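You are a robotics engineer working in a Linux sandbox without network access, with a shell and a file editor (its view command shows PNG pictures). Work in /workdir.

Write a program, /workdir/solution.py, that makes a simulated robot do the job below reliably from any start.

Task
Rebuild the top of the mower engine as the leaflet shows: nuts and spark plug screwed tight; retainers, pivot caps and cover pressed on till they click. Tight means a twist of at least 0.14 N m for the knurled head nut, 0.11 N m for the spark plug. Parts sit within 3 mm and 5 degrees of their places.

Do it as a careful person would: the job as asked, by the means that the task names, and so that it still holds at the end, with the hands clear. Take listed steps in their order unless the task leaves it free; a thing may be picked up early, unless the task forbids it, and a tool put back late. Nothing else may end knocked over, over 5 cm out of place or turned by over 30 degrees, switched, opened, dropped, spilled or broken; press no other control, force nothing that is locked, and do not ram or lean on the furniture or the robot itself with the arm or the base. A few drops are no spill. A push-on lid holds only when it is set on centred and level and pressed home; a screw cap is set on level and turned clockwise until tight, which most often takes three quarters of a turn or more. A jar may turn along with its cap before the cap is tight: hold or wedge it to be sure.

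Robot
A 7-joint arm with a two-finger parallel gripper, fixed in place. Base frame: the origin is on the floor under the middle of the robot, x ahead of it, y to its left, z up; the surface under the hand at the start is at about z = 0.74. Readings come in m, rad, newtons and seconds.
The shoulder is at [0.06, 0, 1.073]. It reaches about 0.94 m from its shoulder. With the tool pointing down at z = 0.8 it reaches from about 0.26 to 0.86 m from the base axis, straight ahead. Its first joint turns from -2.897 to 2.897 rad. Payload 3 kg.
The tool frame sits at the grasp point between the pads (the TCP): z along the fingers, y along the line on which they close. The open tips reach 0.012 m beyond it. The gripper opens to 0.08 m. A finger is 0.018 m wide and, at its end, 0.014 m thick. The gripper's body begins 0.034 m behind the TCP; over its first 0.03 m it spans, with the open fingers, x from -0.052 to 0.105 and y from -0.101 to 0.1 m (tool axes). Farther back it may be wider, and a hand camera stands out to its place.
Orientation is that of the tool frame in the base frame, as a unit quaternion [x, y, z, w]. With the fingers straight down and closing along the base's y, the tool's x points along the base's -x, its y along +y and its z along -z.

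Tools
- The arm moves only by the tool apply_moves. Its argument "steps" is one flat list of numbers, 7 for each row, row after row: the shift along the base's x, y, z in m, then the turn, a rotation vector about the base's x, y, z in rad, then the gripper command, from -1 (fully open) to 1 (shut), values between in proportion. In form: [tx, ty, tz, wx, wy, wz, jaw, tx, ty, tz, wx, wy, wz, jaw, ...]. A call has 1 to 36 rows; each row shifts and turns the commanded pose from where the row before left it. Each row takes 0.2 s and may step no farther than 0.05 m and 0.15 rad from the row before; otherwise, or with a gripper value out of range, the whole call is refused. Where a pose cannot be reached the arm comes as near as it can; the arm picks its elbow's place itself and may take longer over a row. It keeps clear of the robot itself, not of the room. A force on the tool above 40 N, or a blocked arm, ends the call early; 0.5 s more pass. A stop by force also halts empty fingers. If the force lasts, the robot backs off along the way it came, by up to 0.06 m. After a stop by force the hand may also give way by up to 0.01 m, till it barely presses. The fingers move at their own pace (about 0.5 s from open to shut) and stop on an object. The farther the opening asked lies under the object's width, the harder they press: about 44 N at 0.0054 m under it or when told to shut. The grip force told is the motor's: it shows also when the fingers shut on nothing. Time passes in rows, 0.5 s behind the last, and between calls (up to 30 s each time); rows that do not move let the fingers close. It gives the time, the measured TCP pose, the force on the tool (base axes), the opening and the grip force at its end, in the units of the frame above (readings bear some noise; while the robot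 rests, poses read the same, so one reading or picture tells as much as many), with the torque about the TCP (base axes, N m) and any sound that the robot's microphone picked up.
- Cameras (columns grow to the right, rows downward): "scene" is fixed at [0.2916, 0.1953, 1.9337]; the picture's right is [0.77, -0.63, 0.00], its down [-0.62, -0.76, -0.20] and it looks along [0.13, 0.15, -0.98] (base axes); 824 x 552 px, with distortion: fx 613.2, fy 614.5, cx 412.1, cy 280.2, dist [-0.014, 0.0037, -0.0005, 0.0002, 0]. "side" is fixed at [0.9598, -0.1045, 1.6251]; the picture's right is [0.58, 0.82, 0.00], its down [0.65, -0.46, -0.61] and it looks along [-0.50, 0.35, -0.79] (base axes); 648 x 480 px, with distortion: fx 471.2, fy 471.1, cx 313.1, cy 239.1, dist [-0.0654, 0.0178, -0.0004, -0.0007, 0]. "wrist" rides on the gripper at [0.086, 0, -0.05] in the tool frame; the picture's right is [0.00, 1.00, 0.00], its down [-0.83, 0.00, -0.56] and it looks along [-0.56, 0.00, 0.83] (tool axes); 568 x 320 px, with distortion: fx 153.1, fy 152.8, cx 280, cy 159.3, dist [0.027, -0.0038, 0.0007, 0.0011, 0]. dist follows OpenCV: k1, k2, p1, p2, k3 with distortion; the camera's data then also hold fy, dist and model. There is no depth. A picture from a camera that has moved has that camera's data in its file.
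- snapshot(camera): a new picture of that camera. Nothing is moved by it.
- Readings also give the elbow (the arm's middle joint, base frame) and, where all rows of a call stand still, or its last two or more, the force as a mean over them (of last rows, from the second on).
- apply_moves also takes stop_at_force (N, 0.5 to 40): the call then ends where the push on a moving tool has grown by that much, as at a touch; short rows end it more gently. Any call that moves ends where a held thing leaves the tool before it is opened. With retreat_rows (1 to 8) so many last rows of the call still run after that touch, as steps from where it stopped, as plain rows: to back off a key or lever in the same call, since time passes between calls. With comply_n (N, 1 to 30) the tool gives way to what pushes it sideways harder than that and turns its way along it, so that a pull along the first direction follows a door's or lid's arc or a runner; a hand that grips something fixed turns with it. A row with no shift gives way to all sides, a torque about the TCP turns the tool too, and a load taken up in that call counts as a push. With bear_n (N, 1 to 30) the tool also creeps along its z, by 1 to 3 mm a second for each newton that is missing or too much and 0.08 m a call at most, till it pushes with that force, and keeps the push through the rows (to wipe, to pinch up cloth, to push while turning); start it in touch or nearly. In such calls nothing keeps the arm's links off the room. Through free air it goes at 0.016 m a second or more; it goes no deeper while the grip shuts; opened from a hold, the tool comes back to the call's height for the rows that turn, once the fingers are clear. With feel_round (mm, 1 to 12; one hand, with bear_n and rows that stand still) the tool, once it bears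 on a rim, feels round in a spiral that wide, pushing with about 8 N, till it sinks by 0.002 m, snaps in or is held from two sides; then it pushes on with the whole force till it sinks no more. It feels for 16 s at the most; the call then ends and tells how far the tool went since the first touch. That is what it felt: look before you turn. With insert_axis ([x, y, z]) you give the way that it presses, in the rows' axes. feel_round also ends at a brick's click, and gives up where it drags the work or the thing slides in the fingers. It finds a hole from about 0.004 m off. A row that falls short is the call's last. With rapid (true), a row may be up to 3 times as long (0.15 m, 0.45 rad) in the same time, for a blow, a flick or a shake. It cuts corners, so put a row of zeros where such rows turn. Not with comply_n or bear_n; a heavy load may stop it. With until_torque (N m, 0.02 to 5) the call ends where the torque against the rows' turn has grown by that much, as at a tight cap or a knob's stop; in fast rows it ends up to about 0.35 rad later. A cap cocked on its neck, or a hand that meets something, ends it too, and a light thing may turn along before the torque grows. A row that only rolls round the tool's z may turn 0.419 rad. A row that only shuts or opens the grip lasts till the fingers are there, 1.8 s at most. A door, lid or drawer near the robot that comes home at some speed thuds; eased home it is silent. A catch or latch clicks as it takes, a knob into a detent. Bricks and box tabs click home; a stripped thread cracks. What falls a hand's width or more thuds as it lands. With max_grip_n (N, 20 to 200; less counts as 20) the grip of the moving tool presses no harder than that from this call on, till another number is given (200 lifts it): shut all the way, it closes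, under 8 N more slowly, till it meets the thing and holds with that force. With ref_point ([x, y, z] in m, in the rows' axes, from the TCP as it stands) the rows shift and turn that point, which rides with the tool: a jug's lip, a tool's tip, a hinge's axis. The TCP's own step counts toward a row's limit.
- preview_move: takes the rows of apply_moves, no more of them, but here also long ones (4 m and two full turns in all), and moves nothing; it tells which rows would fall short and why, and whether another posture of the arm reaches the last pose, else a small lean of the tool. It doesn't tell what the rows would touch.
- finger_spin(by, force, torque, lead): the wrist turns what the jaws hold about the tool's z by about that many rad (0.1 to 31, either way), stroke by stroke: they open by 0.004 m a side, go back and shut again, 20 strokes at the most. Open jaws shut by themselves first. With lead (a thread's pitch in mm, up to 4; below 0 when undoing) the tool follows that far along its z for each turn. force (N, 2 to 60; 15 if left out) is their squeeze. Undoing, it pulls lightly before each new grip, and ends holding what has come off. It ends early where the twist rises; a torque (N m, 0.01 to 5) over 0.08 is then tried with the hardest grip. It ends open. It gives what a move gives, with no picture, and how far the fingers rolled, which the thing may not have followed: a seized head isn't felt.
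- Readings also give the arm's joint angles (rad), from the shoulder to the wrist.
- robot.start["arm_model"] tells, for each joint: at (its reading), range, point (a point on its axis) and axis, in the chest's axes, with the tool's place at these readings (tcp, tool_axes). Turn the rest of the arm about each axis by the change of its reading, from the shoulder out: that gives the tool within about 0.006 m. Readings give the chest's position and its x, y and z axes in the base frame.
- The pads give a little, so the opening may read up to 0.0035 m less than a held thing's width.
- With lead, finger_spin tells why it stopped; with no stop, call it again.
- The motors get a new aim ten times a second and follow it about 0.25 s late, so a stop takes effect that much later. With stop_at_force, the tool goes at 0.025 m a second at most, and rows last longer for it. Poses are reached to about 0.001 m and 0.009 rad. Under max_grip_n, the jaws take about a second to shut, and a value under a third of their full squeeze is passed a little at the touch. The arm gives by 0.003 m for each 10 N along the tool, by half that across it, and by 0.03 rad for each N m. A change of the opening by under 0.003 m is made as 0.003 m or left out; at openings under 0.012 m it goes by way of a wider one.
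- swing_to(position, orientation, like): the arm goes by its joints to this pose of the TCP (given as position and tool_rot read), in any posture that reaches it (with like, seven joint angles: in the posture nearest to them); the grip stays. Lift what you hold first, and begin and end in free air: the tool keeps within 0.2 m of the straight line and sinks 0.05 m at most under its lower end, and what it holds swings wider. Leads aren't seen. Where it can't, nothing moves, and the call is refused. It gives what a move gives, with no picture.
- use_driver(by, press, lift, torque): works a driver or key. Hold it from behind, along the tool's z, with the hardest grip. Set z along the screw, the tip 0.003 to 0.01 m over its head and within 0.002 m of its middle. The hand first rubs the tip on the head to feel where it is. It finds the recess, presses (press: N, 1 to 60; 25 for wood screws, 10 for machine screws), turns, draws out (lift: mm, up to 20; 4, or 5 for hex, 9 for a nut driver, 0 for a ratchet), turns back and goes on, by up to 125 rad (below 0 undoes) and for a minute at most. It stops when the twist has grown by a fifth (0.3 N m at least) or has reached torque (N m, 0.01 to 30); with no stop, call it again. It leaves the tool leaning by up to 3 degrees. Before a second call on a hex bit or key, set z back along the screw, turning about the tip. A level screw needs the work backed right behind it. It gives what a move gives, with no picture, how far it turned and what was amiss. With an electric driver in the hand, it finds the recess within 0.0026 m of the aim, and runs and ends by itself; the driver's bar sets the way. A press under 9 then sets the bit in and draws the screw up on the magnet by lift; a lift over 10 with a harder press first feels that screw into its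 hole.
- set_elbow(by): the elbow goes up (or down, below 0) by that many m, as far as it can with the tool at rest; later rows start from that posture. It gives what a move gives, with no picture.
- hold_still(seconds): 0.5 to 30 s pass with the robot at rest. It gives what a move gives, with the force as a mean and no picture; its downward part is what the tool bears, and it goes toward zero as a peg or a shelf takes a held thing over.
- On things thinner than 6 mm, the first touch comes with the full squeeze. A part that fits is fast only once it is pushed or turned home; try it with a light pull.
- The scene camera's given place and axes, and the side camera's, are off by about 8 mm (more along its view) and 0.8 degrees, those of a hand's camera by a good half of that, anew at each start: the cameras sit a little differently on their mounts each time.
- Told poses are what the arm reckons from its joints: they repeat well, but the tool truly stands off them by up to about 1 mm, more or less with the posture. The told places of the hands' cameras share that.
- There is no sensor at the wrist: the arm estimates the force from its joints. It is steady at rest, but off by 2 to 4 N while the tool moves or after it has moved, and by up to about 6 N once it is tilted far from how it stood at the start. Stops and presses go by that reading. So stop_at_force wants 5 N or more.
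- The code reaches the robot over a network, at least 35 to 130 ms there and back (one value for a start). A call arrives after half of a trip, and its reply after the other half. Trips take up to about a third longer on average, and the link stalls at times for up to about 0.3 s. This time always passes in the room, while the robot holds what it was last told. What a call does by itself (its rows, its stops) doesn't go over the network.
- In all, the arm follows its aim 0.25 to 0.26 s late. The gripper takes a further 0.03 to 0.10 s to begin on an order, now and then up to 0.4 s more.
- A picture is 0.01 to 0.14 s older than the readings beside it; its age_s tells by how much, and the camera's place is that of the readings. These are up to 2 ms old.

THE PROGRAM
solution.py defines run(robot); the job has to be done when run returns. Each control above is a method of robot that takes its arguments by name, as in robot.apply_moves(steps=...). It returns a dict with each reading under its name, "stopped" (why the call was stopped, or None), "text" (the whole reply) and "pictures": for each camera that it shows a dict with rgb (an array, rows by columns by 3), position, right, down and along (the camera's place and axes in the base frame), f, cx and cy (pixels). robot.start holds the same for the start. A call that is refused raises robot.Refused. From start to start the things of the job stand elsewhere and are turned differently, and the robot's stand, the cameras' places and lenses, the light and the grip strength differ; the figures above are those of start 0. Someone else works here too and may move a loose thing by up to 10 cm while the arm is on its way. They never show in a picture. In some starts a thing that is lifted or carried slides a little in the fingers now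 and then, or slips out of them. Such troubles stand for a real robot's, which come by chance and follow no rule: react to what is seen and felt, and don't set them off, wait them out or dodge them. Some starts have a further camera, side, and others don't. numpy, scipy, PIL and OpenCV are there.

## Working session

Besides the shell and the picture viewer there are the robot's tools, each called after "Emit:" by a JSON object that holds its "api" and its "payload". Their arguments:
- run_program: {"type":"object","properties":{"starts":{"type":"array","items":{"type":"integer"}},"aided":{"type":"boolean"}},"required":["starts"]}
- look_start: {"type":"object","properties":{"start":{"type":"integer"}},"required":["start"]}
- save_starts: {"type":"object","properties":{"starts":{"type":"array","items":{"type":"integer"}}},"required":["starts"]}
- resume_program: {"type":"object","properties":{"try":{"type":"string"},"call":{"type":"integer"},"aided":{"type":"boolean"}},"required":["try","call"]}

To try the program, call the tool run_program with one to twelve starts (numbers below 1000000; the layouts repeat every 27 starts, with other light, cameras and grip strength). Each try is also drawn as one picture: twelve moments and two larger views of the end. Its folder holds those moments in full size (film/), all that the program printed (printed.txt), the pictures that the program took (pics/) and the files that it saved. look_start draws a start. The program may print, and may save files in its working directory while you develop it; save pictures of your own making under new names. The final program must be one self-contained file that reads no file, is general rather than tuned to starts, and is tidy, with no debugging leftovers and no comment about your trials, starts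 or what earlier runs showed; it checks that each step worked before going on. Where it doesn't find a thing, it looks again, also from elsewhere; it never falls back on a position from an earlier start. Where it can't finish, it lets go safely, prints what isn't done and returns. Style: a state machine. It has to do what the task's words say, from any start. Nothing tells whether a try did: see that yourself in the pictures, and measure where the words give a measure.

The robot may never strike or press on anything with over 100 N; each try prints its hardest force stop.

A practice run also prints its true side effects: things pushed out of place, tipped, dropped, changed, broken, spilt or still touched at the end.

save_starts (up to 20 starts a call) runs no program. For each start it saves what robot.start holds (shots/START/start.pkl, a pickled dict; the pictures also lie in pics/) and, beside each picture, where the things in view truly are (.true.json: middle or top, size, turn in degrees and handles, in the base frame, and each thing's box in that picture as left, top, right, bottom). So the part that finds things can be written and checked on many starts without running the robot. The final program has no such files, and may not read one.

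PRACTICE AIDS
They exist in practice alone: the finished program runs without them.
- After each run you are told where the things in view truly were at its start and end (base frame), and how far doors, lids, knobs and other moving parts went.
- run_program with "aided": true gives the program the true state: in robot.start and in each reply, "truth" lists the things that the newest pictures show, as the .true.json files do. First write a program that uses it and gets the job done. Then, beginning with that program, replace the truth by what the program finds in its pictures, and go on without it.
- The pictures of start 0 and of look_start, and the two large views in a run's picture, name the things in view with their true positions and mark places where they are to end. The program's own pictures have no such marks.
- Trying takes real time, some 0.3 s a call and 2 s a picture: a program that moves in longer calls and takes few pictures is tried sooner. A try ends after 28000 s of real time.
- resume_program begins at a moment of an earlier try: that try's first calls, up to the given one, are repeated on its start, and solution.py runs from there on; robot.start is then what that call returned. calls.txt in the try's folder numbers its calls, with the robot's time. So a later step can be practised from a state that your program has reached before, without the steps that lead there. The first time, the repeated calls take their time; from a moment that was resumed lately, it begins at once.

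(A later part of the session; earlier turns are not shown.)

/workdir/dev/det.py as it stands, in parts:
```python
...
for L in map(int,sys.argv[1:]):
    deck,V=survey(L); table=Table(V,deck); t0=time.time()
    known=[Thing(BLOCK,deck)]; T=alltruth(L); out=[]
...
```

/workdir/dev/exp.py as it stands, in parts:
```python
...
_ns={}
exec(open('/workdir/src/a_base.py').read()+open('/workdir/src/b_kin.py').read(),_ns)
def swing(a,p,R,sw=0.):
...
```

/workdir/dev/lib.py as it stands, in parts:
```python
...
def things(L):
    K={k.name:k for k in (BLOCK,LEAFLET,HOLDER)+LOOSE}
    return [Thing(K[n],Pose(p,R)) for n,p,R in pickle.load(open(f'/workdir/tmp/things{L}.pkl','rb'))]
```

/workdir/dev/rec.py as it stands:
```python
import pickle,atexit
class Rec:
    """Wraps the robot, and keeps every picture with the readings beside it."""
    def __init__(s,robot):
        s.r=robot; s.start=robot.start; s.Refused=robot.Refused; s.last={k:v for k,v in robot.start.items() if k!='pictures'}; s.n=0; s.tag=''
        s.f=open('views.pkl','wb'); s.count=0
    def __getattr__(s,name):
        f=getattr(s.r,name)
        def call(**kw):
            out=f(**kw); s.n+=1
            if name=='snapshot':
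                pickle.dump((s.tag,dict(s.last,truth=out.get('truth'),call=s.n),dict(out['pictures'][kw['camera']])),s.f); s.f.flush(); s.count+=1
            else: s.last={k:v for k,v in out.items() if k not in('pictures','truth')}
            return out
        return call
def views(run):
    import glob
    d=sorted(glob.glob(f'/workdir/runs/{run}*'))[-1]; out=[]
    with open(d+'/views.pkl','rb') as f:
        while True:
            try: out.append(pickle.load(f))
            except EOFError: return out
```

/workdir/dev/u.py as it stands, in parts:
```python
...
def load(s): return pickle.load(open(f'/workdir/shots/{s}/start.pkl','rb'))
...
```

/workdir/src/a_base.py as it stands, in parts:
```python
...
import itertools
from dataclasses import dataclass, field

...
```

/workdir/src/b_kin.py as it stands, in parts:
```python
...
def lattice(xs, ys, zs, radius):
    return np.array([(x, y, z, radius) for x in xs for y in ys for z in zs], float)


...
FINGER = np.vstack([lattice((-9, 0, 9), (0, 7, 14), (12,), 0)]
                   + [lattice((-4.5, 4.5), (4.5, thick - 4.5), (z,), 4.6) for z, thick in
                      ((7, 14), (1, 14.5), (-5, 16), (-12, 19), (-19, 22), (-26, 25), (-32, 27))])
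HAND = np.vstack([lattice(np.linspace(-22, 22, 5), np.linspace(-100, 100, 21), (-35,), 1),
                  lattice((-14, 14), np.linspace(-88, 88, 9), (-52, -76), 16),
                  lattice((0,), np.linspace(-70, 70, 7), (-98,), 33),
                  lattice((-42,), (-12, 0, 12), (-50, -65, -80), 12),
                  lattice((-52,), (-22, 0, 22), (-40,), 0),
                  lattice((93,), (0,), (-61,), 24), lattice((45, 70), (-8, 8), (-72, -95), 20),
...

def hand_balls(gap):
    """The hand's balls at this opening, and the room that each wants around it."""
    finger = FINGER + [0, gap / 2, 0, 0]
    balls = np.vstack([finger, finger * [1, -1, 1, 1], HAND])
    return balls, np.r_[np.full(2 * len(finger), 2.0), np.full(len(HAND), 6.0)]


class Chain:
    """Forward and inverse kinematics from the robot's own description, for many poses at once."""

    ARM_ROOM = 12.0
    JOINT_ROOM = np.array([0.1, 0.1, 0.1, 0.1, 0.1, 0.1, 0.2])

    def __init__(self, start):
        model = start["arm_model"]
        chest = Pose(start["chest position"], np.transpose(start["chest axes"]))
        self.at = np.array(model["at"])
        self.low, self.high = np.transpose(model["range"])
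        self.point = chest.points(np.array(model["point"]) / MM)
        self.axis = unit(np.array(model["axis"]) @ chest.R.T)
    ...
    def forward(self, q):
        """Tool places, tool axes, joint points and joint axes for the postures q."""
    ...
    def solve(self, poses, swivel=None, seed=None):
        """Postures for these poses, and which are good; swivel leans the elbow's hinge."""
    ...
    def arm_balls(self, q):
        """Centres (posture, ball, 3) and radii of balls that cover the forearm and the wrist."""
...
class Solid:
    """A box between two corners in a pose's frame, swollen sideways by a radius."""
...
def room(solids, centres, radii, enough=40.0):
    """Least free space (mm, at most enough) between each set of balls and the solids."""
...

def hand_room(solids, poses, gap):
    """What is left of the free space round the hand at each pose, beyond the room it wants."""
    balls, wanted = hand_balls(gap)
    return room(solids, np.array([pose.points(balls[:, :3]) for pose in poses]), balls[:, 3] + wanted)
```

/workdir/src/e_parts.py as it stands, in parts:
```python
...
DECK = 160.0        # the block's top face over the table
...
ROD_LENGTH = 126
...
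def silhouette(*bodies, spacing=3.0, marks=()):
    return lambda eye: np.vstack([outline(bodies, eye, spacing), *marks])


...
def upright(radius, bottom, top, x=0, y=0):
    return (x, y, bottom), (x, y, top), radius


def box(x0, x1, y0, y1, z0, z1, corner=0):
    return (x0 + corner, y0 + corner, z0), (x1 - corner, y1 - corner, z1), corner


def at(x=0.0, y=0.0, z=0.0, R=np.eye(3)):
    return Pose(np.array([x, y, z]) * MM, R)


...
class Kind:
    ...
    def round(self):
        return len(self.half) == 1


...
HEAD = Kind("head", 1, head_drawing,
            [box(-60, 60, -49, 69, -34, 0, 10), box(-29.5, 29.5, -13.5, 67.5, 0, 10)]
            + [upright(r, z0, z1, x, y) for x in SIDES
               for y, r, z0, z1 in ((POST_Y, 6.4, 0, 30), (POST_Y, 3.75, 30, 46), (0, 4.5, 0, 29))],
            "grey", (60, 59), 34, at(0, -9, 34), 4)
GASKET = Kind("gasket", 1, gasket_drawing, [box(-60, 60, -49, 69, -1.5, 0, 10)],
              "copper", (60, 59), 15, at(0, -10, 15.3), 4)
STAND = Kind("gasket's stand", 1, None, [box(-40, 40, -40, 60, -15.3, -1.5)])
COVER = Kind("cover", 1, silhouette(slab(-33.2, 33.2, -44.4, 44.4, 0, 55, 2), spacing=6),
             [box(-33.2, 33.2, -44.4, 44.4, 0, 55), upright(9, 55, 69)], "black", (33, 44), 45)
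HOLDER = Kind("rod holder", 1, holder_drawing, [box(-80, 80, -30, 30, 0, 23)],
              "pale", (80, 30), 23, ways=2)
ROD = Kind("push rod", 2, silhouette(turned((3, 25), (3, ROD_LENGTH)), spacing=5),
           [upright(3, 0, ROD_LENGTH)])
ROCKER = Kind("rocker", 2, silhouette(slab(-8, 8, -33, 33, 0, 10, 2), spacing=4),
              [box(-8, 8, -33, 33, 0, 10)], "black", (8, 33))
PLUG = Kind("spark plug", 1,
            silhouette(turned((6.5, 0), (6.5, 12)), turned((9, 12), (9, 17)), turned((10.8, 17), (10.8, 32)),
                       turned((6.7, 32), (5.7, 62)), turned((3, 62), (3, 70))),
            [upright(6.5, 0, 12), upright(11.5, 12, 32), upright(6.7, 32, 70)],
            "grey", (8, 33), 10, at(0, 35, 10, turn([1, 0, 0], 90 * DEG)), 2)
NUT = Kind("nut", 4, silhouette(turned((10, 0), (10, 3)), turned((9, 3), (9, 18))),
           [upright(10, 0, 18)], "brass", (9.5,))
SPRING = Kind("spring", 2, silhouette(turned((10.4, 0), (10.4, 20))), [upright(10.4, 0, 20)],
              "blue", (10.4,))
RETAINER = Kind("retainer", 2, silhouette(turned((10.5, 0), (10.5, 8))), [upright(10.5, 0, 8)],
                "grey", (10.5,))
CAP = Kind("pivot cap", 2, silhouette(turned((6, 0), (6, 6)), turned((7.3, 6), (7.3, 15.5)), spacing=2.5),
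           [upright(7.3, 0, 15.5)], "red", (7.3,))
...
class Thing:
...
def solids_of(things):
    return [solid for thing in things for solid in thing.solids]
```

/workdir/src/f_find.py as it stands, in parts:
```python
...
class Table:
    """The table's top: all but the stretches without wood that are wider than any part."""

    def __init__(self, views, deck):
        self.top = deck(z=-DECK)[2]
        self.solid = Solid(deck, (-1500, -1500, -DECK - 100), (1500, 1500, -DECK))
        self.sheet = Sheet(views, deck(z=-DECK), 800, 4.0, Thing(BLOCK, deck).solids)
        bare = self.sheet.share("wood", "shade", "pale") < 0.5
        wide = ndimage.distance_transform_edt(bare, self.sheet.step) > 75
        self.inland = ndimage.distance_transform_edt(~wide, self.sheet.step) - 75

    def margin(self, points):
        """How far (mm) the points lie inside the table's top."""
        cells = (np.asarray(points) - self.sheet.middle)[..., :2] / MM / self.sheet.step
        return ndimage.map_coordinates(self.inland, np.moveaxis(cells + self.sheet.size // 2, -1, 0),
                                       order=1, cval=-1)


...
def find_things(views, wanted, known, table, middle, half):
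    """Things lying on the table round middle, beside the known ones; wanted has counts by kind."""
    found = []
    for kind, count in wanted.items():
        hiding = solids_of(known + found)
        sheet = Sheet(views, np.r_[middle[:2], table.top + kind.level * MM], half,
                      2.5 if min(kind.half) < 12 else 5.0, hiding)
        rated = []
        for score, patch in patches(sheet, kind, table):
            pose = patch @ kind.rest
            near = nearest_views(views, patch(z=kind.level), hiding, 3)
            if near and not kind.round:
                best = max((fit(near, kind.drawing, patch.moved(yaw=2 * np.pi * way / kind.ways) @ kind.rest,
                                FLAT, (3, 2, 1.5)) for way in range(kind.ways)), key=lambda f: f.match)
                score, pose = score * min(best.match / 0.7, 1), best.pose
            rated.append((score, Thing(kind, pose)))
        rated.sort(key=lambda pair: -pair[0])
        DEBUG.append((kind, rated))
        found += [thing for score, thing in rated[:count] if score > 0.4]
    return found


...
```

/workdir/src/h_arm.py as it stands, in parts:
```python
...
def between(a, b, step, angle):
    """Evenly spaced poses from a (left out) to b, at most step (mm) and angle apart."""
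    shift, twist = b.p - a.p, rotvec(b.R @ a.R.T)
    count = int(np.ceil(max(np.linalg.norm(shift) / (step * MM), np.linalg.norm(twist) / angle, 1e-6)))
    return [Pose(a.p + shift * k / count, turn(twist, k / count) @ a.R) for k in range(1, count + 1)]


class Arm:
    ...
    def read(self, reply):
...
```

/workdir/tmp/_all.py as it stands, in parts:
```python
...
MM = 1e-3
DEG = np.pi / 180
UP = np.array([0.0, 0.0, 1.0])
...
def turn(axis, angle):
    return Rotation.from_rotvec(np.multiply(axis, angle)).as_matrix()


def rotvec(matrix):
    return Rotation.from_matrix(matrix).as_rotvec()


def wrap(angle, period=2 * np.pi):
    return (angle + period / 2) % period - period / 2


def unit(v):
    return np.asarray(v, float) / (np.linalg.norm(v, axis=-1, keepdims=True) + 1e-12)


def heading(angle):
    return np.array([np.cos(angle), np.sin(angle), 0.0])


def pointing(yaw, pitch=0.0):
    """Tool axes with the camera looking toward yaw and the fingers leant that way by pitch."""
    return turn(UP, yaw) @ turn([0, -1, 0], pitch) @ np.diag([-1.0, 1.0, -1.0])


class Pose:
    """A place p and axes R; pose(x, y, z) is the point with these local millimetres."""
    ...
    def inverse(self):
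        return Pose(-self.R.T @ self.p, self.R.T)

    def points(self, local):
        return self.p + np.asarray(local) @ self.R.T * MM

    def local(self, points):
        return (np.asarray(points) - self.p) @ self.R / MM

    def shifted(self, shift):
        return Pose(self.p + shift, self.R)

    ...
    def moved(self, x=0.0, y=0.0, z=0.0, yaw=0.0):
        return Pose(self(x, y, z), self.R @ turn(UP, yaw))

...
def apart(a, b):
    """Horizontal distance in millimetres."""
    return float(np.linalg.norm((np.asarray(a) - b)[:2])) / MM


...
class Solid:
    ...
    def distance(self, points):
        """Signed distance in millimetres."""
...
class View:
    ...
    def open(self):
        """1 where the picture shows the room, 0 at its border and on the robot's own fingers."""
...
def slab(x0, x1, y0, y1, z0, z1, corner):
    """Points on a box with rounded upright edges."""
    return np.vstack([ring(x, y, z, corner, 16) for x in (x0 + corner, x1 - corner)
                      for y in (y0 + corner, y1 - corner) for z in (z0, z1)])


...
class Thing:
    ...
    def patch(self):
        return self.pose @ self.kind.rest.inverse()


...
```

View /workdir/tmp/a.png

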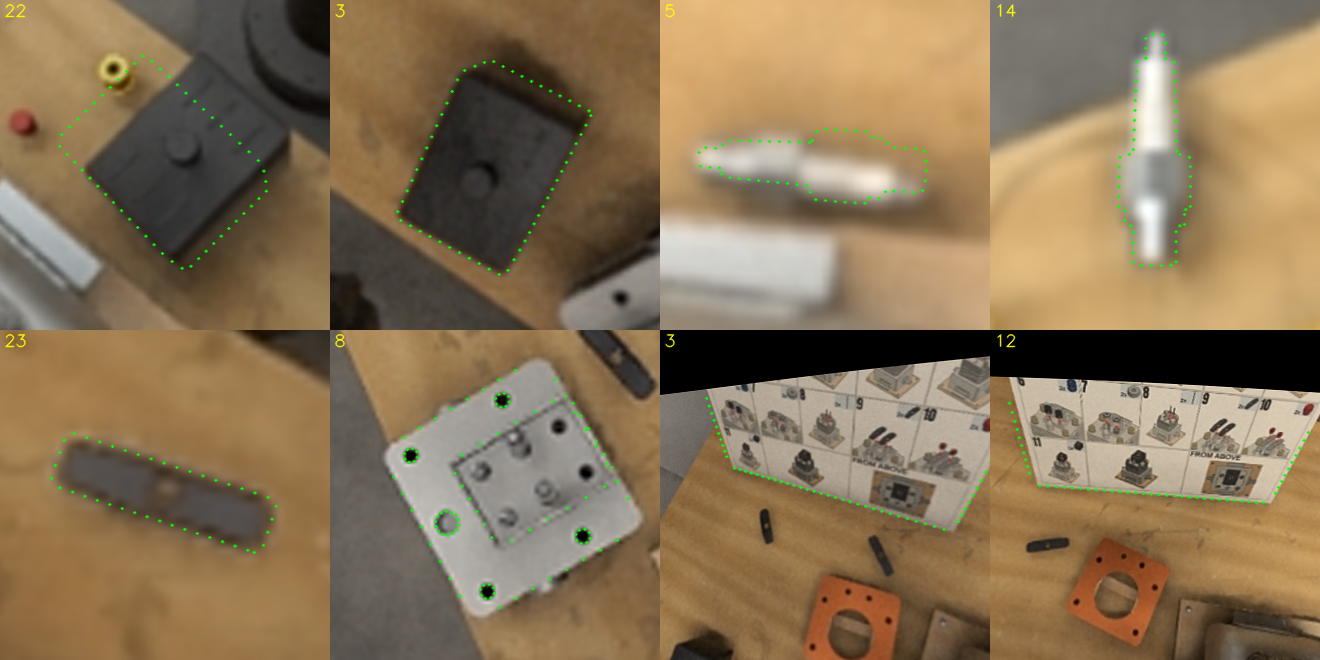

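```bash
cd /workdir && python - <<'E'
s=open('src/e_parts.py').read()
s=s.replace('''COVER = Kind("cover", 1, silhouette(slab(-33.2, 33.2, -44.4, 44.4, 0, 55, 2), spacing=6),
             [box(-33.2, 33.2, -44.4, 44.4, 0, 55), upright(9, 55, 69)], "black", (33, 44), 45)''','''COVER = Kind("cover", 1, silhouette(slab(-33.2, 33.2, -44.4, 44.4, 0, 55, 2), spacing=6),
             [box(-33.2, 33.2, -44.4, 44.4, 0, 55), upright(9, 55, 69)], "black", (33, 44), 45, ways=4)''')
open('src/e_parts.py','w').write(s)
s=open('src/f_find.py').read()
s=s.replace("    def __init__(self, views, deck):\n        self.top = deck(z=-DECK)[2]\n        self.solid = Solid(deck, (-1500, -1500, -DECK - 100), (1500, 1500, -DECK))\n","    def __init__(self, views, deck, shoulder):\n        self.top = deck(z=-DECK)[2]\n")
s=s.replace('''        self.inland = ndimage.distance_transform_edt(~wide, self.sheet.step) - 75
''','''        self.inland = np.minimum(ndimage.distance_transform_edt(~wide, self.sheet.step) - 75,
                                 980 - np.linalg.norm((self.sheet.points - shoulder)[..., :2], axis=-1) / MM)
''').replace('''"""The table's top: all but the stretches without wood that are wider than any part."""''','''"""The table's top within reach: all but stretches without wood that are wider than any part."""''')
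s=s.replace("FLAT, (3, 2, 1.5)) for way","FLAT, (5, 3, 2, 1.5)) for way")
open('src/f_find.py','w').write(s)
s=open('dev/det.py').read()
s=s.replace("Table(V,deck)","Table(V,deck,np.array([.06,0,1.07]))")
open('dev/det.py','w').write(s)
s=open('src/b_kin.py').read()
s=s[:s.index("def hand_room")]
a=s.index("def hand_balls"); b=s.index("class Chain")
s=s[:a]+'''def hand_balls(gap):
    """The hand's balls at this opening, each swollen by the room that it wants around it."""
    finger = FINGER + [0, gap / 2, 0, 1.5]
    return np.vstack([finger, finger * [1, -1, 1, 1], HAND + [0, 0, 0, 6]])


'''+s[b:]
open('src/b_kin.py','w').write(s)
E
python dev/det.py 22 | cut -c1-150
git mv 2>/dev/null; mv src/h_arm.py src/g_arm.py
cat > src/h_plan.py <<'E'
# ------------------------------------------------------------------------------------------------
# Grasps
# ------------------------------------------------------------------------------------------------

@dataclass(eq=False)
class Grasp:
    tool: Pose          # the tool in the thing's frame
    width: float
    opening: float
    mounts: bool        # whether the thing can be mounted from this hold, or only be moved
    cost: float


PITCHES = np.array([0, -10, 10, -20, 18, -30, -40, -50]) * DEG


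def pinch(x, y, tips, yaw, pitch):
    """The tool with its finger tips this high over (x, y), or as much higher as a lean needs."""
    R = pointing(yaw, pitch)
    along = np.clip(pitch / (6 * DEG), -3.5, 3.5)
    height = max(tips, 2 + (9 - abs(along)) * np.sin(abs(pitch)))
    return at(*(np.array([x, y, height]) - R @ [along, 0, 12]), R)


def pinches(tips, width, yaws, spare=9.0, x=0.0, y=0.0, frame=at(), mounts=(0,), cost=0.0):
    """Grasps at the given yaws and all pitches; mounts are the pitches (degrees) fit for mounting."""
    return [Grasp(frame @ pinch(x, y, tips, yaw * DEG, pitch), width, min(width + spare, 80),
                  round(pitch / DEG) in mounts, cost + abs(pitch) / DEG / 2)
            for yaw in yaws for pitch in PITCHES]


ANY_YAW, ACROSS, ALONG = range(0, 360, 15), (90, 270), (0, 180)
LYING = PLUG.rest.inverse()
GRASPS = {
    HEAD: pinches(1.5, 59, ACROSS, 15, y=10),
    COVER: pinches(38, 66.4, ACROSS, 14) + pinches(58, 18, ANY_YAW, 14, mounts=(), cost=10),
    ROCKER: pinches(2, 16, ACROSS) + pinches(2, 66, ALONG, 14, mounts=(), cost=10),
    PLUG: [Grasp(LYING @ at(0, -13, 16.5, pointing(-90 * DEG, -pitch * DEG)), 12.5, 24, True,
                 abs(pitch - 35)) for pitch in (35, 42, 28)]
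    + pinches(3, 12.5, ACROSS, 12, y=-10, frame=LYING, mounts=(), cost=10)
    + pinches(3, 70, ALONG, 10, frame=LYING, mounts=(), cost=25),
    ROD: pinches(ROD_LENGTH - 14, 6, ACROSS, 14, mounts=range(-50, 20))
    + pinches(ROD_LENGTH - 14, 6, (60, 120, 240, 300, 30, 150, 210, 330, 0, 180), 14,
              mounts=range(-50, 20), cost=15),
    NUT: pinches(6, 18, ANY_YAW),
    SPRING: pinches(11, 20.8, ANY_YAW),
    RETAINER: pinches(2, 21, ANY_YAW),
    CAP: pinches(7.5, 14.6, ANY_YAW),
}


def load_balls(thing):
    """Balls that cover a thing, in the frame in which its pose is given."""
    balls = []
    for low, high, radius in thing.kind.boxes:
        ticks = [np.unique(np.linspace(a, b, int((b - a) / 14) + 2)) for a, b in zip(low, high)]
        balls.append(lattice(*ticks, radius + 5))
    balls = np.vstack(balls)
    return np.c_[thing.pose.points(balls[:, :3]) / MM, balls[:, 3]]


# ------------------------------------------------------------------------------------------------
# Planning
# ------------------------------------------------------------------------------------------------

@dataclass
class Spot:
    """A tool pose with its posture, and the way from there up to where the arm can swing freely."""
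    pose: Pose
    joints: np.ndarray
    way: list
    top_joints: np.ndarray


class Planner:
    """Knows where everything stands and finds ways for the arm that keep clear of it."""

    HOVER = 50.0
    SWIVELS = (0.0, 0.45, -0.45, 0.8, -0.8)

    def __init__(self, chain, table, things):
        self.chain, self.table, self.things = chain, table, things
        foot = Pose(np.r_[chain.shoulder[:2], table])
        self.body = [Solid(foot, *upright(100, -100, 220)), Solid(foot, *upright(130, 220, 420))]

    def rate(self, poses, gap, but=(), load=None, seed=None, swivel=None):
        """The room (mm) to spare at each tool pose, below 0 if there is none, and the postures."""
        solids = solids_of(thing for thing in self.things if thing not in but)
        balls = hand_balls(gap) if load is None else np.vstack([hand_balls(gap), load_balls(load)])
        centres = np.array([pose.points(balls[:, :3]) for pose in poses])
        spare = room(solids + self.body, centres, balls[:, 3])
        q, good = self.chain.solve(poses, swivel, seed)
        good &= ((centres[..., 2] - self.table) / MM - balls[:, 3]).min(1) > -0.5
        centres, radii = self.chain.arm_balls(q)
        good &= ((centres[..., 2] - self.table) / MM - radii).min(1) > self.chain.ARM_ROOM
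        spare = np.minimum(spare, room(solids, centres, radii + self.chain.ARM_ROOM))
        return np.where(good, spare, -99), q

    def passes(self, start, joints, poses, gap, but=(), load=None):
        """The posture at the end of straight lines through the poses, or None if they are barred."""
        path = [start]
        for pose in poses:
            path += between(path[-1], pose, 12, 0.1)
        spare, q = self.rate(path, gap, but, load, joints)
        smooth = abs(np.diff(q, axis=0)).max() < 0.5
        return q[-1] if smooth and spare[1:].min() >= min(max(spare[0], -8) - 0.5, 0) else None

    def way_up(self, pose, joints, gap, load=None):
        """A Spot for the pose, or None if there is no way from it up above everything."""
        balls = hand_balls(gap) if load is None else np.vstack([hand_balls(gap), load_balls(load)])
        azimuth, radius = self.chain.azimuth(pose.p), self.chain.radius(pose.p)
        lean = rotvec(pose.R @ pointing(Pose(pose.p, pose.R @ pointing(0).T).yaw).T)
        tops = []
        for aside, wanted, upright_share in itertools.product(
                (0, 0.25, -0.25), (np.clip(radius, 0.38, 0.7), 0.6, 0.48), (0, 1)):
            R = turn(UP, aside) @ turn(lean, -upright_share) @ pose.R
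            height = self.table + (320 - ((balls[:, :3] @ R[2]) - balls[:, 3]).min()) * MM
            tops.append(Pose(np.r_[self.chain.shoulder[:2], max(height, pose.p[2])]
                             + wanted * heading(azimuth + aside), R))
        spare, _ = self.rate(tops, gap, (), load, joints)
        tops = [top for top, free in zip(tops, spare) if free > 0][:8]
        for shift in (0 * UP, 50 * UP, -50 * pose.R[:, 2], 120 * UP, -120 * pose.R[:, 2], 220 * UP):
            first = pose.shifted(shift * MM)
            halfway = self.passes(pose, joints, [first], gap, (), load)
            for top in tops if halfway is not None else ():
                end = self.passes(first, halfway, [top], gap, (), load)
                if end is not None:
                    return Spot(pose, joints, [first, top], end)
        return None

    def grasps(self, thing, choice, but=()):
        """(grasp, posture) for those of the grasps that have room, the most promising first."""
        for swivel in self.SWIVELS:
            rated = []
            for opening in {grasp.opening for grasp in choice}:
                some = [grasp for grasp in choice if grasp.opening == opening]
                tools = [thing.pose @ grasp.tool for grasp in some]
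                spare, q = self.rate(tools, opening, (thing, *but), swivel=swivel)
                strain = np.maximum(abs(q[:, 6]) - 2.2, 0) * 10 + np.maximum(1.0 - q[:, 3], 0) * 30
                rated += [(grasp.cost + effort - 2 * min(free, 8), grasp, joints)
                          for grasp, free, effort, joints in zip(some, spare, strain, q) if free >= 0]
            yield from [pair[1:] for pair in sorted(rated, key=lambda pair: pair[0])[:10]]

    def approach(self, thing, grasp, joints, load=None):
        """The Spot from which the tool goes straight to the grasp and comes back, or None."""
        tool = thing.pose @ grasp.tool
        inward = -heading(self.chain.azimuth(tool.p))
        for back in (-tool.R[:, 2], UP, unit(UP + 0.5 * inward), unit(UP - 0.5 * inward)):
            hover = tool.shifted(back * self.HOVER * MM)
            there = self.passes(tool, joints, [hover], grasp.opening, (thing,))
            if there is not None:
                spot = self.way_up(hover, there, grasp.opening, load)
                if spot:
                    return spot
        return None


E
cat > dev/plan1.py <<'E'
import sys,time; sys.path.insert(0,'/workdir/dev')
from lib import *
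for L in map(int,sys.argv[1:]):
    T=things(L); ch=Chain(load(L)); deck=T[0].pose; t0=time.time()
    H=[t for t in T if t.kind is HOLDER][0]; G=[t for t in T if t.kind is GASKET][0]
    T+=[Thing(ROD,H.pose.moved(x,0,5)) for x in (0,55)]+[Thing(STAND,G.pose)]
    P=Planner(ch,deck.p[2]-.16,T); out=[]
    FUT=Thing(Kind('f',1,None,[box(-60,60,-49,69,0,35.5+20,10),box(-30,30,-42,68,0,35.5+58,8)]),deck)
    def best(t,choice):
        for g,q in P.grasps(t,choice):
            if P.approach(t,g,q):
                tool=t.pose@g.tool
                return f"{np.arccos(-tool.R[2,2])/DEG:.0f}"+(f"w{g.width:.0f}" if g.width!=choice[0].width else '')+(f"s{ch.forward(q[None])[3][0,3,2]:.1f}" if abs(ch.forward(q[None])[3][0,3,2])>.1 else '')
    for t in list(T):
        if t.kind not in GRASPS: continue
        fut=[] if t.kind is HEAD else [FUT]
        P.things=T+fut
        d=best(t,[g for g in GRASPS[t.kind] if g.mounts])
        if d is not None and 's' not in d and (t.kind is not ROD or d=='0'): continue
        a=best(t,GRASPS[t.kind]); r=f"{t.kind.name[:6]}@{deck.local(t.pose.p)[0]:.0f},{deck.local(t.pose.p)[1]:.0f} r{ch.radius(t.pose.p):.2f} d={d} any={a}"
        if a is None or 's' in a:
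            P.things=T; r+=f" now={best(t,GRASPS[t.kind])}"
            P.things=[x for x in T if x.kind not in GRASPS or x is t or x.kind is ROD]; r+=f" alone={best(t,GRASPS[t.kind])}"
        out.append(r)
    print(L,' | '.join(out),f'{time.time()-t0:.0f}s',flush=True)
E
export OMP_NUM_THREADS=1; (python dev/plan1.py 0 1 2 3 4 5 6 7 8 9 10 11 12 13 > tmp/d1.txt 2>&1 &) ; python dev/plan1.py 14 15 16 17 18 19 20 21 22 23 24 25 26 > tmp/d2.txt 2>&1; sleep 15; cat tmp/d1.txt tmp/d2.txt
```

```text
22 [-156.  248.] rod  91/3,0 | head 88/1,-0 13@933,16 11@932,-43 | gask 97/1,-0 25@-141,4 | cove 67 | rock 79/0,-0 75/1,-0 | spar 56/2,6 | nut 80/1 76
0 cover@-471,78 r0.82 d=None any=10w18 | rocker@-170,179 r0.79 d=None any=None now=None alone=None | spark @115,-120 r0.49 d=None any=None now=None alone=None | spring@203,-11 r0.62 d=0s0.4 any=10 | pivot @178,112 r0.73 d=None any=20 | retain@19,133 r0.73 d=None any=None now=18 alone=18 | push r@290,144 r0.80 d=10 any=10 | push r@344,134 r0.81 d=10 any=10 4s
1 rocker@-63,-117 r0.45 d=None any=18w66s-0.5 now=18w66s-0.5 alone=18w66s-0.5 | spark @108,128 r0.61 d=None any=None now=35 alone=35 | nut@172,23 r0.50 d=None any=20 | nut@118,-187 r0.30 d=0s0.5 any=10 2s
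2 rocker@-429,95 r0.84 d=None any=20w66 | spark @132,-27 r0.61 d=None any=None now=None alone=None | spring@150,60 r0.70 d=None any=40 | push r@282,170 r0.84 d=18 any=18 | push r@333,151 r0.84 d=18 any=18 2s
3 rocker@-212,151 r0.79 d=None any=30w66 | rocker@-415,122 r0.85 d=None any=18 | spring@136,179 r0.78 d=None any=18 | retain@-13,164 r0.76 d=None any=None now=10 alone=10 | retain@222,209 r0.82 d=None any=18 2s
4 rocker@-316,-107 r0.53 d=None any=10w66s0.5 now=10w66s0.5 alone=0 | spark @-58,182 r0.68 d=None any=None now=None alone=None | nut@149,162 r0.66 d=None any=18 | spring@44,-111 r0.38 d=None any=18 2s
5 rocker@-155,-111 r0.52 d=None any=10 | spark @-61,-102 r0.53 d=None any=None now=None alone=None | pivot @105,132 r0.79 d=None any=None now=None alone=None | retain@178,120 r0.80 d=None any=20 | push r@366,29 r0.80 d=10 any=10 4s
/workdir/dev/plan1.py:13: RuntimeWarning: invalid value encountered in arccos
  return f"{np.arccos(-tool.R[2,2])/DEG:.0f}"+(f"w{g.width:.0f}" if g.width!=choice[0].width else '')+(f"s{ch.forward(q[None])[3][0,3,2]:.1f}" if abs(ch.forward(q[None])[3][0,3,2])>.1 else '')
6 nut@147,285 r0.79 d=None any=10 | nut@173,-51 r0.48 d=0s0.5 any=18 | nut@52,-117 r0.38 d=None any=40 | pivot @88,139 r0.64 d=None any=40 | push r@268,58 r0.62 d=nan any=nan | push r@323,58 r0.64 d=nan any=nan 4s
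7 rocker@-450,45 r0.80 d=None any=10 | rocker@-347,141 r0.80 d=None any=10 | spark @123,170 r0.67 d=None any=30 | pivot @19,-122 r0.39 d=None any=10 3s
8 cover@-395,-114 r0.84 d=None any=18 | rocker@-241,-46 r0.72 d=None any=0w66 | rocker@-36,219 r0.74 d=None any=None now=10w66 alone=10w66 | nut@65,148 r0.62 d=None any=30 | spring@20,193 r0.68 d=None any=20 | spring@78,-122 r0.41 d=None any=10 | pivot @360,-102 r0.28 d=0s0.4 any=10 | retain@453,-99 r0.28 d=0s0.5 any=10 5s
9 spring@190,-2 r0.49 d=0s0.5 any=20 | pivot @23,-145 r0.29 d=None any=40 7s
10 head@-226,-121 r0.27 d=None any=20 | rocker@-424,-152 r0.26 d=0s0.4 any=0s0.5 now=0s0.5 alone=20 | rocker@-429,75 r0.47 d=None any=0w66 | spark @-57,182 r0.61 d=None any=40 | nut@2,160 r0.62 d=None any=30 | spring@205,-2 r0.63 d=None any=20 | pivot @57,203 r0.68 d=0s-0.5 any=10 2s
11 rocker@-22,149 r0.79 d=None any=None now=None alone=None | rocker@-321,110 r0.80 d=None any=10 | spark @388,-16 r0.77 d=None any=10 | nut@63,-117 r0.54 d=None any=18 | nut@308,120 r0.85 d=None any=40 | spring@23,-115 r0.54 d=None any=18 | retain@438,49 r0.85 d=None any=30 | retain@315,70 r0.81 d=None any=10 | push r@161,164 r0.84 d=18 any=18 | push r@209,136 r0.82 d=10 any=10 3s
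12 rocker@-342,151 r0.83 d=None any=18w66 | spark @342,166 r0.88 d=None any=None now=None alone=None | nut@175,11 r0.68 d=None any=30 | spring@435,31 r0.82 d=None any=10 | pivot @-35,-113 r0.51 d=None any=None now=None alone=18 | pivot @165,73 r0.73 d=None any=18s0.4 now=18 alone=18 | push r@276,110 r0.80 d=10 any=10 | push r@328,126 r0.84 d=18 any=18 4s
13 rocker@-354,62 r0.82 d=None any=10w66 | rocker@-370,-58 r0.74 d=None any=0w66 | spark @292,-117 r0.50 d=35s0.8 any=0 | spring@409,213 r0.85 d=None any=40 | pivot @191,14 r0.61 d=0s0.5 any=20 | retain@129,193 r0.79 d=None any=30 2s
/workdir/dev/plan1.py:13: RuntimeWarning: invalid value encountered in arccos
  return f"{np.arccos(-tool.R[2,2])/DEG:.0f}"+(f"w{g.width:.0f}" if g.width!=choice[0].width else '')+(f"s{ch.forward(q[None])[3][0,3,2]:.1f}" if abs(ch.forward(q[None])[3][0,3,2])>.1 else '')
14 rocker@-432,1 r0.76 d=None any=10w66 | spark @283,-154 r0.50 d=28s0.5 any=0 | spring@198,-11 r0.60 d=0s0.5 any=10 | pivot @186,33 r0.64 d=0s0.5 any=20 | pivot @-4,-124 r0.47 d=None any=10 | retain@408,136 r0.82 d=None any=10 | retain@343,191 r0.84 d=None any=18 4s
15 rocker@-143,172 r0.69 d=None any=18w66s-0.4 now=18w66s-0.4 alone=18w66s-0.4 | spark @245,140 r0.67 d=None any=18w70 | spring@147,108 r0.61 d=None any=30 | retain@334,267 r0.82 d=None any=10 2s
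16 rocker@-356,161 r0.84 d=None any=40 | spark @207,106 r0.66 d=None any=10w70 | nut@153,119 r0.67 d=0s0.8 any=20 | pivot @-13,152 r0.71 d=None any=None now=18 alone=18 2s
17 rocker@-345,-102 r0.63 d=None any=10 | rocker@-422,115 r0.85 d=None any=None now=None alone=40 | pivot @141,0 r0.60 d=None any=None now=None alone=None | pivot @456,149 r0.85 d=None any=40 | retain@161,108 r0.71 d=None any=18 | push r@274,15 r0.65 d=nan any=nan | push r@329,17 r0.68 d=nan any=nan 3s
18 spark @121,179 r0.79 d=None any=None now=10 alone=10 | nut@140,250 r0.86 d=None any=None now=40 alone=40 | nut@167,80 r0.71 d=None any=18 | spring@337,113 r0.82 d=None any=10 | pivot @435,126 r0.88 d=None any=None now=None alone=None | retain@150,35 r0.66 d=None any=None now=None alone=None 6s
19 rocker@-171,52 r0.56 d=None any=0w66 | rocker@48,208 r0.71 d=None any=10 | nut@-36,166 r0.66 d=None any=20 1s
20 rocker@-405,5 r0.61 d=None any=10w66 | spark @341,116 r0.73 d=None any=18w70s0.5 now=18w70s0.5 alone=18w70s0.5 | nut@415,154 r0.80 d=None any=10 | nut@196,-19 r0.54 d=0s0.4 any=20 | nut@196,140 r0.68 d=0s0.8 any=10 | spring@161,48 r0.59 d=None any=30 | spring@-143,83 r0.58 d=0s-0.5 any=40 | pivot @111,147 r0.66 d=None any=20 2s
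21 rocker@-511,160 r0.84 d=None any=None now=None alone=40s0.5 | spark @310,127 r0.77 d=None any=None now=None alone=None | nut@96,215 r0.78 d=None any=30 | nut@158,65 r0.65 d=None any=18s0.5 now=18 alone=18 | nut@198,-19 r0.59 d=0s0.5 any=20 | pivot @73,161 r0.72 d=None any=30 | retain@215,185 r0.78 d=0s0.4 any=10 4s
22 spark @280,197 r0.70 d=None any=10w70 | nut@34,-168 r0.34 d=None any=30 | spring@175,-16 r0.48 d=None any=30 | pivot @58,-111 r0.39 d=None any=None now=None alone=40 | retain@74,145 r0.64 d=None any=40 4s
23 spark @211,116 r0.67 d=None any=20 | pivot @164,48 r0.60 d=None any=18 | retain@32,-110 r0.44 d=None any=None now=None alone=None | push r@314,13 r0.60 d=nan any=nan | push r@369,12 r0.62 d=nan any=nan 3s
24 cover@-424,142 r0.86 d=None any=30w18 | rocker@-391,-120 r0.64 d=None any=20 | rocker@-219,-37 r0.60 d=None any=20 | pivot @53,152 r0.70 d=None any=30 | retain@205,21 r0.58 d=0s0.5 any=10 | retain@322,233 r0.81 d=None any=10 2s
25 cover@-434,47 r0.85 d=None any=18 | rocker@-337,136 r0.82 d=None any=10 | rocker@14,238 r0.68 d=None any=None now=18w66 alone=18w66 | spark @215,189 r0.57 d=None any=20 | nut@-20,-108 r0.42 d=None any=None now=None alone=None | nut@80,-122 r0.34 d=None any=40 | nut@205,-150 r0.25 d=None any=10s0.8 now=10s0.8 alone=10s0.8 | spring@130,220 r0.62 d=0s0.4 any=10 | pivot @155,-22 r0.38 d=None any=30s0.8 now=30s0.8 alone=30s0.8 | pivot @42,165 r0.60 d=None any=40 16s
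26 rocker@-320,-66 r0.61 d=None any=10w66s0.5 now=10w66s0.5 alone=0 | nut@200,-37 r0.59 d=0s0.4 any=10 | nut@180,64 r0.68 d=0s0.8 any=18 | pivot @163,-35 r0.58 d=None any=40 | pivot @156,131 r0.74 d=None any=20 | push r@289,162 r0.81 d=10 any=10 | push r@342,150 r0.82 d=10 any=10 2s
```

```bash
cd /workdir && cat > dev/plan2.py <<'E'
import sys,time; sys.path.insert(0,'/workdir/dev')
from lib import *
cases=[(0,-170,179),(0,115,-120),(2,132,-27),(4,-58,182),(5,-61,-102),(5,105,132),(11,-22,149),(12,342,166),(17,141,0),(18,435,126),(18,150,35),(21,310,127),(23,32,-110),(25,-20,-108)]
for L,x,y in cases:
    T=things(L); ch=Chain(load(L)); deck=T[0].pose
    H=[t for t in T if t.kind is HOLDER][0]; G=[t for t in T if t.kind is GASKET][0]
    T+=[Thing(ROD,H.pose.moved(x,0,5)) for x in (0,55)]+[Thing(STAND,G.pose)]
    t=min(T[1:],key=lambda t:apart(t.pose.p,deck(x,y)))
    P=Planner(ch,deck.p[2]-.16,[o for o in T if o.kind not in GRASPS or o.kind is ROD])
    R=[]
    for g in GRASPS[t.kind]:
        tool=t.pose@g.tool; balls=hand_balls(g.opening); c=tool.points(balls[:,:3])
        worst=min(((s.distance(c)-balls[:,3]).min(),o.kind.name,i,int((s.distance(c)-balls[:,3]).argmin())) for o in P.things for i,s in enumerate(o.solids))
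        tab=((c[:,2]-P.table)/MM-balls[:,3]).min()
        sp=max(P.rate([tool],g.opening,(t,),swivel=s)[0][0] for s in P.SWIVELS)
        R.append((sp,worst[0],f"[sp{sp:.0f} hand{worst[0]:.0f} {worst[1][:5]}{worst[2]} ball{balls[worst[3]].round(0).astype(int).tolist()} tab{tab:.0f} w{g.width:.0f} yaw{wrap(Pose(tool.p,tool.R@pointing(0).T).yaw-ch.azimuth(tool.p))/DEG:.0f} p{-np.arcsin(tool.R[2,0])/DEG:.0f}]"))
    print(L,t.kind.name,deck.local(t.patch.p)[:2].round(0),round(wrap(t.patch.yaw-deck.yaw)/DEG),'\n   ',max(R)[2],'\n   ',max(R,key=lambda r:r[1])[2])
E
python dev/plan2.py
```

```text
0 rocker [-170.  179.] 130 
    [sp-5 hand-5 leafl1 ball[11, -100, -35, 7] tab1 w16 yaw118 p-30] 
    [sp-74 hand-2 leafl1 ball[22, 100, -35, 7] tab1 w66 yaw-152 p-30]
0 spark plug [  84. -104.] -118 
    [sp-8 hand-8 block0 ball[-4, 22, 7, 6] tab1 w12 yaw-108 p-40] 
    [sp-99 hand-6 block0 ball[-4, -50, 7, 6] tab-4 w70 yaw162 p-50]
2 spark plug [145. -60.] 22 
    [sp-0 hand-0 block0 ball[0, -26, 12, 2] tab1 w12 yaw-143 p-40] 
    [sp-99 hand-0 block0 ball[0, -26, 12, 2] tab-4 w12 yaw-143 p-50]
4 spark plug [-39. 153.] 32 
    [sp-1 hand-1 leafl1 ball[93, 0, -61, 30] tab1 w12 yaw-155 p18] 
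    [sp-22 hand3 leafl2 ball[93, 0, -61, 30] tab1 w12 yaw-155 p10]
5 spark plug [ -26. -100.] 92 
    [sp-11 hand-11 block1 ball[-52, -22, -40, 6] tab1 w70 yaw10 p18] 
    [sp-99 hand1 block1 ball[93, 0, -61, 30] tab-4 w70 yaw-170 p-50]
5 pivot cap [105. 132.] 90 
    [sp-15 hand-11 block1 ball[14, -88, -52, 22] tab5 w15 yaw-75 p-10] 
    [sp-99 hand16 block0 ball[9, -12, 12, 2] tab-2 w15 yaw15 p-50]
11 rocker [-22. 149.] 96 
    [sp-31 hand-30 leafl2 ball[93, 0, -61, 30] tab1 w66 yaw-172 p-0] 
    [sp-99 hand-24 block1 ball[93, 0, -61, 30] tab1 w66 yaw8 p-20]
12 spark plug [307. 165.] -89 
    [sp-99 hand1 rod h0 ball[9, -40, 12, 2] tab-4 w70 yaw25 p-50] 
    [sp-99 hand1 rod h0 ball[9, -40, 12, 2] tab-4 w70 yaw25 p-50]
17 pivot cap [141.   0.] 45 
    [sp-4 hand-4 push 0 ball[0, 70, -98, 39] tab2 w15 yaw-125 p-40] 
    [sp-4 hand-4 push 0 ball[0, 70, -98, 39] tab2 w15 yaw-125 p-40]
18 pivot cap [435. 126.] 90 
    [sp-8 hand-6 push 0 ball[0, 0, -175, 55] tab2 w15 yaw-173 p-40] 
    [sp-99 hand86 rod h0 ball[9, 12, 12, 2] tab-2 w15 yaw-8 p-50]
18 retainer [150.  35.] 90 
    [sp-3 hand-3 rod h0 ball[-52, -22, -40, 6] tab1 w21 yaw-23 p-30] 
    [sp-3 hand-3 rod h0 ball[-52, -22, -40, 6] tab1 w21 yaw-23 p-30]
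21 spark plug [341. 112.] 65 
    [sp-15 hand-15 rod h0 ball[-4, -22, 1, 6] tab1 w12 yaw-82 p-30] 
    [sp-99 hand7 push 0 ball[93, 0, -61, 30] tab-4 w70 yaw7 p-50]
23 retainer [  32. -110.] 45 
    [sp-1 hand-1 block1 ball[-52, 22, -40, 6] tab1 w21 yaw-8 p18] 
    [sp-99 hand10 block0 ball[9, 29, 12, 2] tab-4 w21 yaw-173 p-50]
25 nut [ -20. -108.] 90 
    [sp-3 hand-3 block1 ball[-52, -22, -40, 6] tab3 w18 yaw-50 p18] 
    [sp-99 hand8 block1 ball[93, 0, -61, 30] tab-4 w18 yaw144 p-50]
```

```bash
cd /workdir && python - <<'E'
s=open('src/h_plan.py').read()
a=s.index("@dataclass(eq=False)\nclass Grasp"); b=s.index("def load_balls")
s=s[:a]+'''@dataclass(eq=False)
class Grasp:
    tool: Pose          # the tool in the thing's frame before the jaws close ...
    held: Pose          # ... and after they have pulled the thing straight
    width: float
    opening: float
    cost: float = 0.0


@dataclass
class Seat:
    """A place where the jaws can close on a thing, in the frame of its patch on the table."""
    width: float
    tips: float         # height of the finger tips, and the highest that still gives a hold
    highest: float
    yaws: tuple
    ys: tuple = (0,)
    spare: float = 9.0
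    skew: float = 0.0   # degrees by which the closing jaws may turn the thing
    cost: float = 0.0

    def grasp(self, kind, y, yaw, pitch, skew=0.0, roll=0.0, aside=0.0, spare=None):
        opening = min(self.width / np.cos(skew) + 18 * abs(np.tan(skew)) + (spare or self.spare), 80)
        along = np.clip(pitch / (6 * DEG), -3.5, 3.5)
        height = max(self.tips, 2 + (9 - abs(along)) * np.sin(abs(pitch))
                     + (opening / 2 + 14 + abs(aside)) * np.sin(abs(roll)))
        if height + self.width / 2 * np.sin(abs(roll)) > self.highest:
            return None
        frame = kind.rest.inverse() @ at(0, y, height)
        held = frame @ at(R=pointing(yaw, pitch)) @ at(-along, 0, -12)
        tool = (frame @ at(R=pointing(yaw + skew, pitch) @ turn([1, 0, 0], roll))
                @ at(-along, aside, -12))
        return Grasp(tool, held, self.width, opening,
                     self.cost + (abs(pitch) / 2 + abs(skew) / 3 + abs(roll)) / DEG + abs(y - self.ys[0]) / 3)


ANY_YAW, ACROSS, ALONG = tuple(range(0, 360, 15)), (90, 270), (0, 180)
SEATS = {
    HEAD: [Seat(59, 35.5, 40, ACROSS, (1,), 15)],
    COVER: [Seat(66.4, 38, 45, ACROSS, (0,), 14), Seat(18, 58, 63, ANY_YAW, spare=14, skew=8, cost=10)],
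    ROCKER: [Seat(16, 2, 7, ACROSS, (0, -12, 12, -23, 23), skew=40),
             Seat(66, 2, 7, ALONG, spare=14, skew=8, cost=10)],
    PLUG: [Seat(13, 3, 8.5, ACROSS, (-10, -20, -30, 33), 11, 35, 10), Seat(23, 3, 8.5, ACROSS, (12,), 9, 30, 10),
           Seat(70, 3, 8.5, ALONG, spare=10, cost=30)],
    ROD: [Seat(6, ROD_LENGTH - 14, ROD_LENGTH, ACROSS, spare=14),
          Seat(6, ROD_LENGTH - 14, ROD_LENGTH, ANY_YAW, spare=14, cost=15)],
    NUT: [Seat(18, 6, 13, ANY_YAW, spare=10, skew=8)],
    SPRING: [Seat(20.8, 11, 14, ANY_YAW, skew=8)],
    RETAINER: [Seat(21, 2, 5.8, ANY_YAW, skew=8)],
    CAP: [Seat(14.6, 7.5, 12, ANY_YAW, skew=8)],
}


def plain_grasps(kind, seats=None, pitches=(0, -10, 10, -20, 18, -30, -40)):
    grasps = [seat.grasp(kind, y, yaw * DEG, pitch * DEG) for seat in seats or SEATS[kind]
              for y in seat.ys for yaw in seat.yaws for pitch in pitches]
    return [grasp for grasp in grasps if grasp]


def mounting_grasps(kind):
    """The holds from which a thing can be put in its place."""
    if kind is PLUG:
        tools = [PLUG.rest.inverse() @ at(0, -13, 16.5, pointing(-90 * DEG, -pitch * DEG)) for pitch in (35, 42, 28)]
        return [Grasp(tool, tool, 13, 24, 7 * k) for k, tool in enumerate(tools)]
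    if kind is ROD:
        return plain_grasps(kind)
    return plain_grasps(kind, [replace(SEATS[kind][0], ys=SEATS[kind][0].ys[:1])], (0,))


def makeshift_grasps(kind, count=5000):
    """Many skewed, leant and lopsided holds, for moving a thing out of a tight corner."""
    dice, grasps = np.random.default_rng(0), []
    for seat in dice.choice(SEATS[kind], count):
        spare = dice.choice([6.0, seat.spare])
        grasps.append(seat.grasp(kind, dice.choice(seat.ys), dice.choice(seat.yaws) * DEG,
                                 dice.uniform(-50, 26) * DEG, dice.uniform(-1, 1) * seat.skew * DEG,
                                 dice.triangular(-16, 0, 16) * DEG * (kind not in (HEAD, COVER)),
                                 dice.uniform(-1, 1) * (spare / 2 - 2), spare))
    return [grasp for grasp in grasps if grasp]


'''+s[b:]
a=s.index("    def rate("); b=s.index("    def passes")
s=s[:a]+'''    def rate(self, poses, gap, but=(), load=None, seed=None, swivel=None):
        """The room (mm) to spare at each tool pose, below 0 if there is none, and the postures."""
        solids = solids_of(thing for thing in self.things if thing not in but)
        balls = np.array([hand_balls(one, self.care) for one in np.atleast_1d(gap)])
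        if load is not None:
            balls = np.concatenate([balls, load_balls(load)[None]], 1)
        radii = balls[0, :, 3]
        centres = (np.array([pose.p for pose in poses])[:, None]
                   + balls[..., :3] @ np.array([pose.R.T for pose in poses]) * MM)
        spare = room(solids + self.body, centres, radii)
        spare[((centres[..., 2] - self.table) / MM - radii).min(1) < -0.5] = -99
        q, some = np.zeros((len(poses), 7)), np.flatnonzero(spare > -10)
        if len(some):
            q[some], good = self.chain.solve([poses[k] for k in some], swivel, seed)
            centres, radii = self.chain.arm_balls(q[some])
            radii = radii + 2 * self.care
            good &= ((centres[..., 2] - self.table) / MM - radii).min(1) > 0
            spare[some] = np.where(good, np.minimum(spare[some], room(solids, centres, radii)), -99)
        return spare, q

'''+s[b:]
a=s.index("            rated = []\n            for opening"); b=s.index("    def approach")
s=s[:a]+'''            spare, q = self.rate([thing.pose @ grasp.tool for grasp in choice],
                                 [grasp.opening for grasp in choice], (thing, *but), swivel=swivel)
            cost = ([grasp.cost for grasp in choice] + 10 * np.maximum(abs(q[:, 6]) - 2.2, 0)
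                    + 30 * np.maximum(1.0 - q[:, 3], 0) - 12 / self.care * np.minimum(spare, 8))
            yield from [(choice[k], q[k]) for k in np.argsort(cost) if spare[k] >= 0][:10]

'''+s[b:]
s=s.replace("hand_balls(gap) if load is None else np.vstack([hand_balls(gap), load_balls(load)])","np.vstack([hand_balls(gap, self.care)] + ([] if load is None else [load_balls(load)]))")
s=s.replace("        self.chain, self.table, self.things = chain, table, things\n","        self.chain, self.table, self.things = chain, table, things\n        self.care = 6.0     # the room that the hand's body is given; the arm gets twice as much\n")
open('src/h_plan.py','w').write(s)
s=open('src/b_kin.py').read()
s=s.replace("def hand_balls(gap):","def hand_balls(gap, care):").replace("HAND + [0, 0, 0, 6]","HAND + [0, 0, 0, care]").replace("    ARM_ROOM = 12.0\n","")
open('src/b_kin.py','w').write(s)
s=open('src/a_base.py').read()
s=s.replace("dataclass, field","dataclass, field, replace")
open('src/a_base.py','w').write(s)
E
cat > dev/plan2.py <<'E'
import sys,time; sys.path.insert(0,'/workdir/dev')
from lib import *
cases=[(0,-170,179),(0,115,-120),(2,132,-27),(4,-58,182),(5,-61,-102),(5,105,132),(11,-22,149),(12,342,166),(17,141,0),(18,435,126),(18,150,35),(21,310,127),(23,32,-110),(25,-20,-108),(25,205,-150),(25,155,-22),(1,-63,-117),(20,341,116)]
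for L,x,y in cases:
    T=things(L); ch=Chain(load(L)); deck=T[0].pose; t0=time.time()
    H=[t for t in T if t.kind is HOLDER][0]; G=[t for t in T if t.kind is GASKET][0]
    T+=[Thing(ROD,H.pose.moved(x,0,5)) for x in (0,55)]+[Thing(STAND,G.pose)]
    t=min(T[1:],key=lambda t:apart(t.pose.p,deck(x,y)))
    P=Planner(ch,deck.p[2]-.16,T); M=makeshift_grasps(t.kind); out=''
    for P.care in (6,2):
        for g,q in P.grasps(t,M):
            if P.approach(t,g,q):
                tool=t.pose@g.tool
                out=f"care{P.care} sp{P.rate([tool],g.opening,(t,),seed=q)[0][0]:.1f} w{g.width:.0f} cost{g.cost:.0f} yaw{wrap(Pose(tool.p,tool.R@pointing(0).T).yaw-ch.azimuth(tool.p))/DEG:.0f} p{-np.arcsin(tool.R[2,0])/DEG:.0f} roll{np.arcsin(tool.R[2,1])/DEG:.0f} sw{ch.forward(q[None])[3][0,3,2]:.1f}"; break
        if out: break
    if not out:
        sp=max((P.rate([t.pose@g.tool for g in M],[g.opening for g in M],(t,),swivel=s)[0].max(),s) for s in P.SWIVELS); out=f'none {sp}'
    print(L,t.kind.name,deck.local(t.patch.p)[:2].round(0),round(wrap(t.patch.yaw-deck.yaw)/DEG),out,f'{time.time()-t0:.0f}s',flush=True)
E
python dev/plan2.py
```

```text
0 rocker [-170.  179.] 130 care6 sp8.3 w16 cost15 yaw-47 p3 roll0 sw0.0 2s
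0 spark plug [  84. -104.] -118 care6 sp8.4 w13 cost29 yaw79 p0 roll-4 sw-0.0 2s
2 spark plug [145. -60.] 22 care6 sp6.2 w13 cost18 yaw37 p-1 roll0 sw0.0 2s
4 spark plug [-39. 153.] 32 care6 sp9.7 w23 cost28 yaw40 p-17 roll4 sw0.0 2s
5 spark plug [ -26. -100.] 92 care2 sp2.5 w70 cost44 yaw10 p26 roll-1 sw0.5 29s
5 pivot cap [105. 132.] 90 none (np.float64(-2.172385252667638), -0.8) 46s
11 rocker [-22. 149.] 96 none (np.float64(-10.81409376554253), 0.8) 14s
12 spark plug [307. 165.] -89 none (np.float64(-10.01301883381253), 0.8) 19s
17 pivot cap [141.   0.] 45 none (np.float64(-0.4994518409835713), 0.45) 34s
18 pivot cap [435. 126.] 90 care2 sp2.0 w15 cost22 yaw-170 p-43 roll0 sw0.4 17s
18 retainer [150.  35.] 90 none (np.float64(-1.475994198937677), 0.8) 10s
21 spark plug [341. 112.] 65 care6 sp2.5 w13 cost40 yaw-120 p6 roll1 sw-0.8 5s
23 retainer [  32. -110.] 45 care6 sp5.4 w21 cost14 yaw-8 p24 roll-2 sw0.4 6s
25 nut [ -20. -108.] 90 care6 sp3.5 w18 cost24 yaw100 p-47 roll-0 sw0.0 4s
25 nut [ 205. -150.] 90 care6 sp23.5 w18 cost4 yaw49 p-3 roll1 sw0.8 12s
25 pivot cap [155. -22.] 90 care6 sp3.3 w15 cost24 yaw69 p24 roll-10 sw0.0 3s
1 rocker [ -63. -117.] -96 care6 sp1.8 w66 cost20 yaw-40 p14 roll-2 sw0.0 2s
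20 spark plug [306. 116.] -89 care6 sp3.8 w70 cost40 yaw-149 p19 roll-1 sw0.4 2s
```

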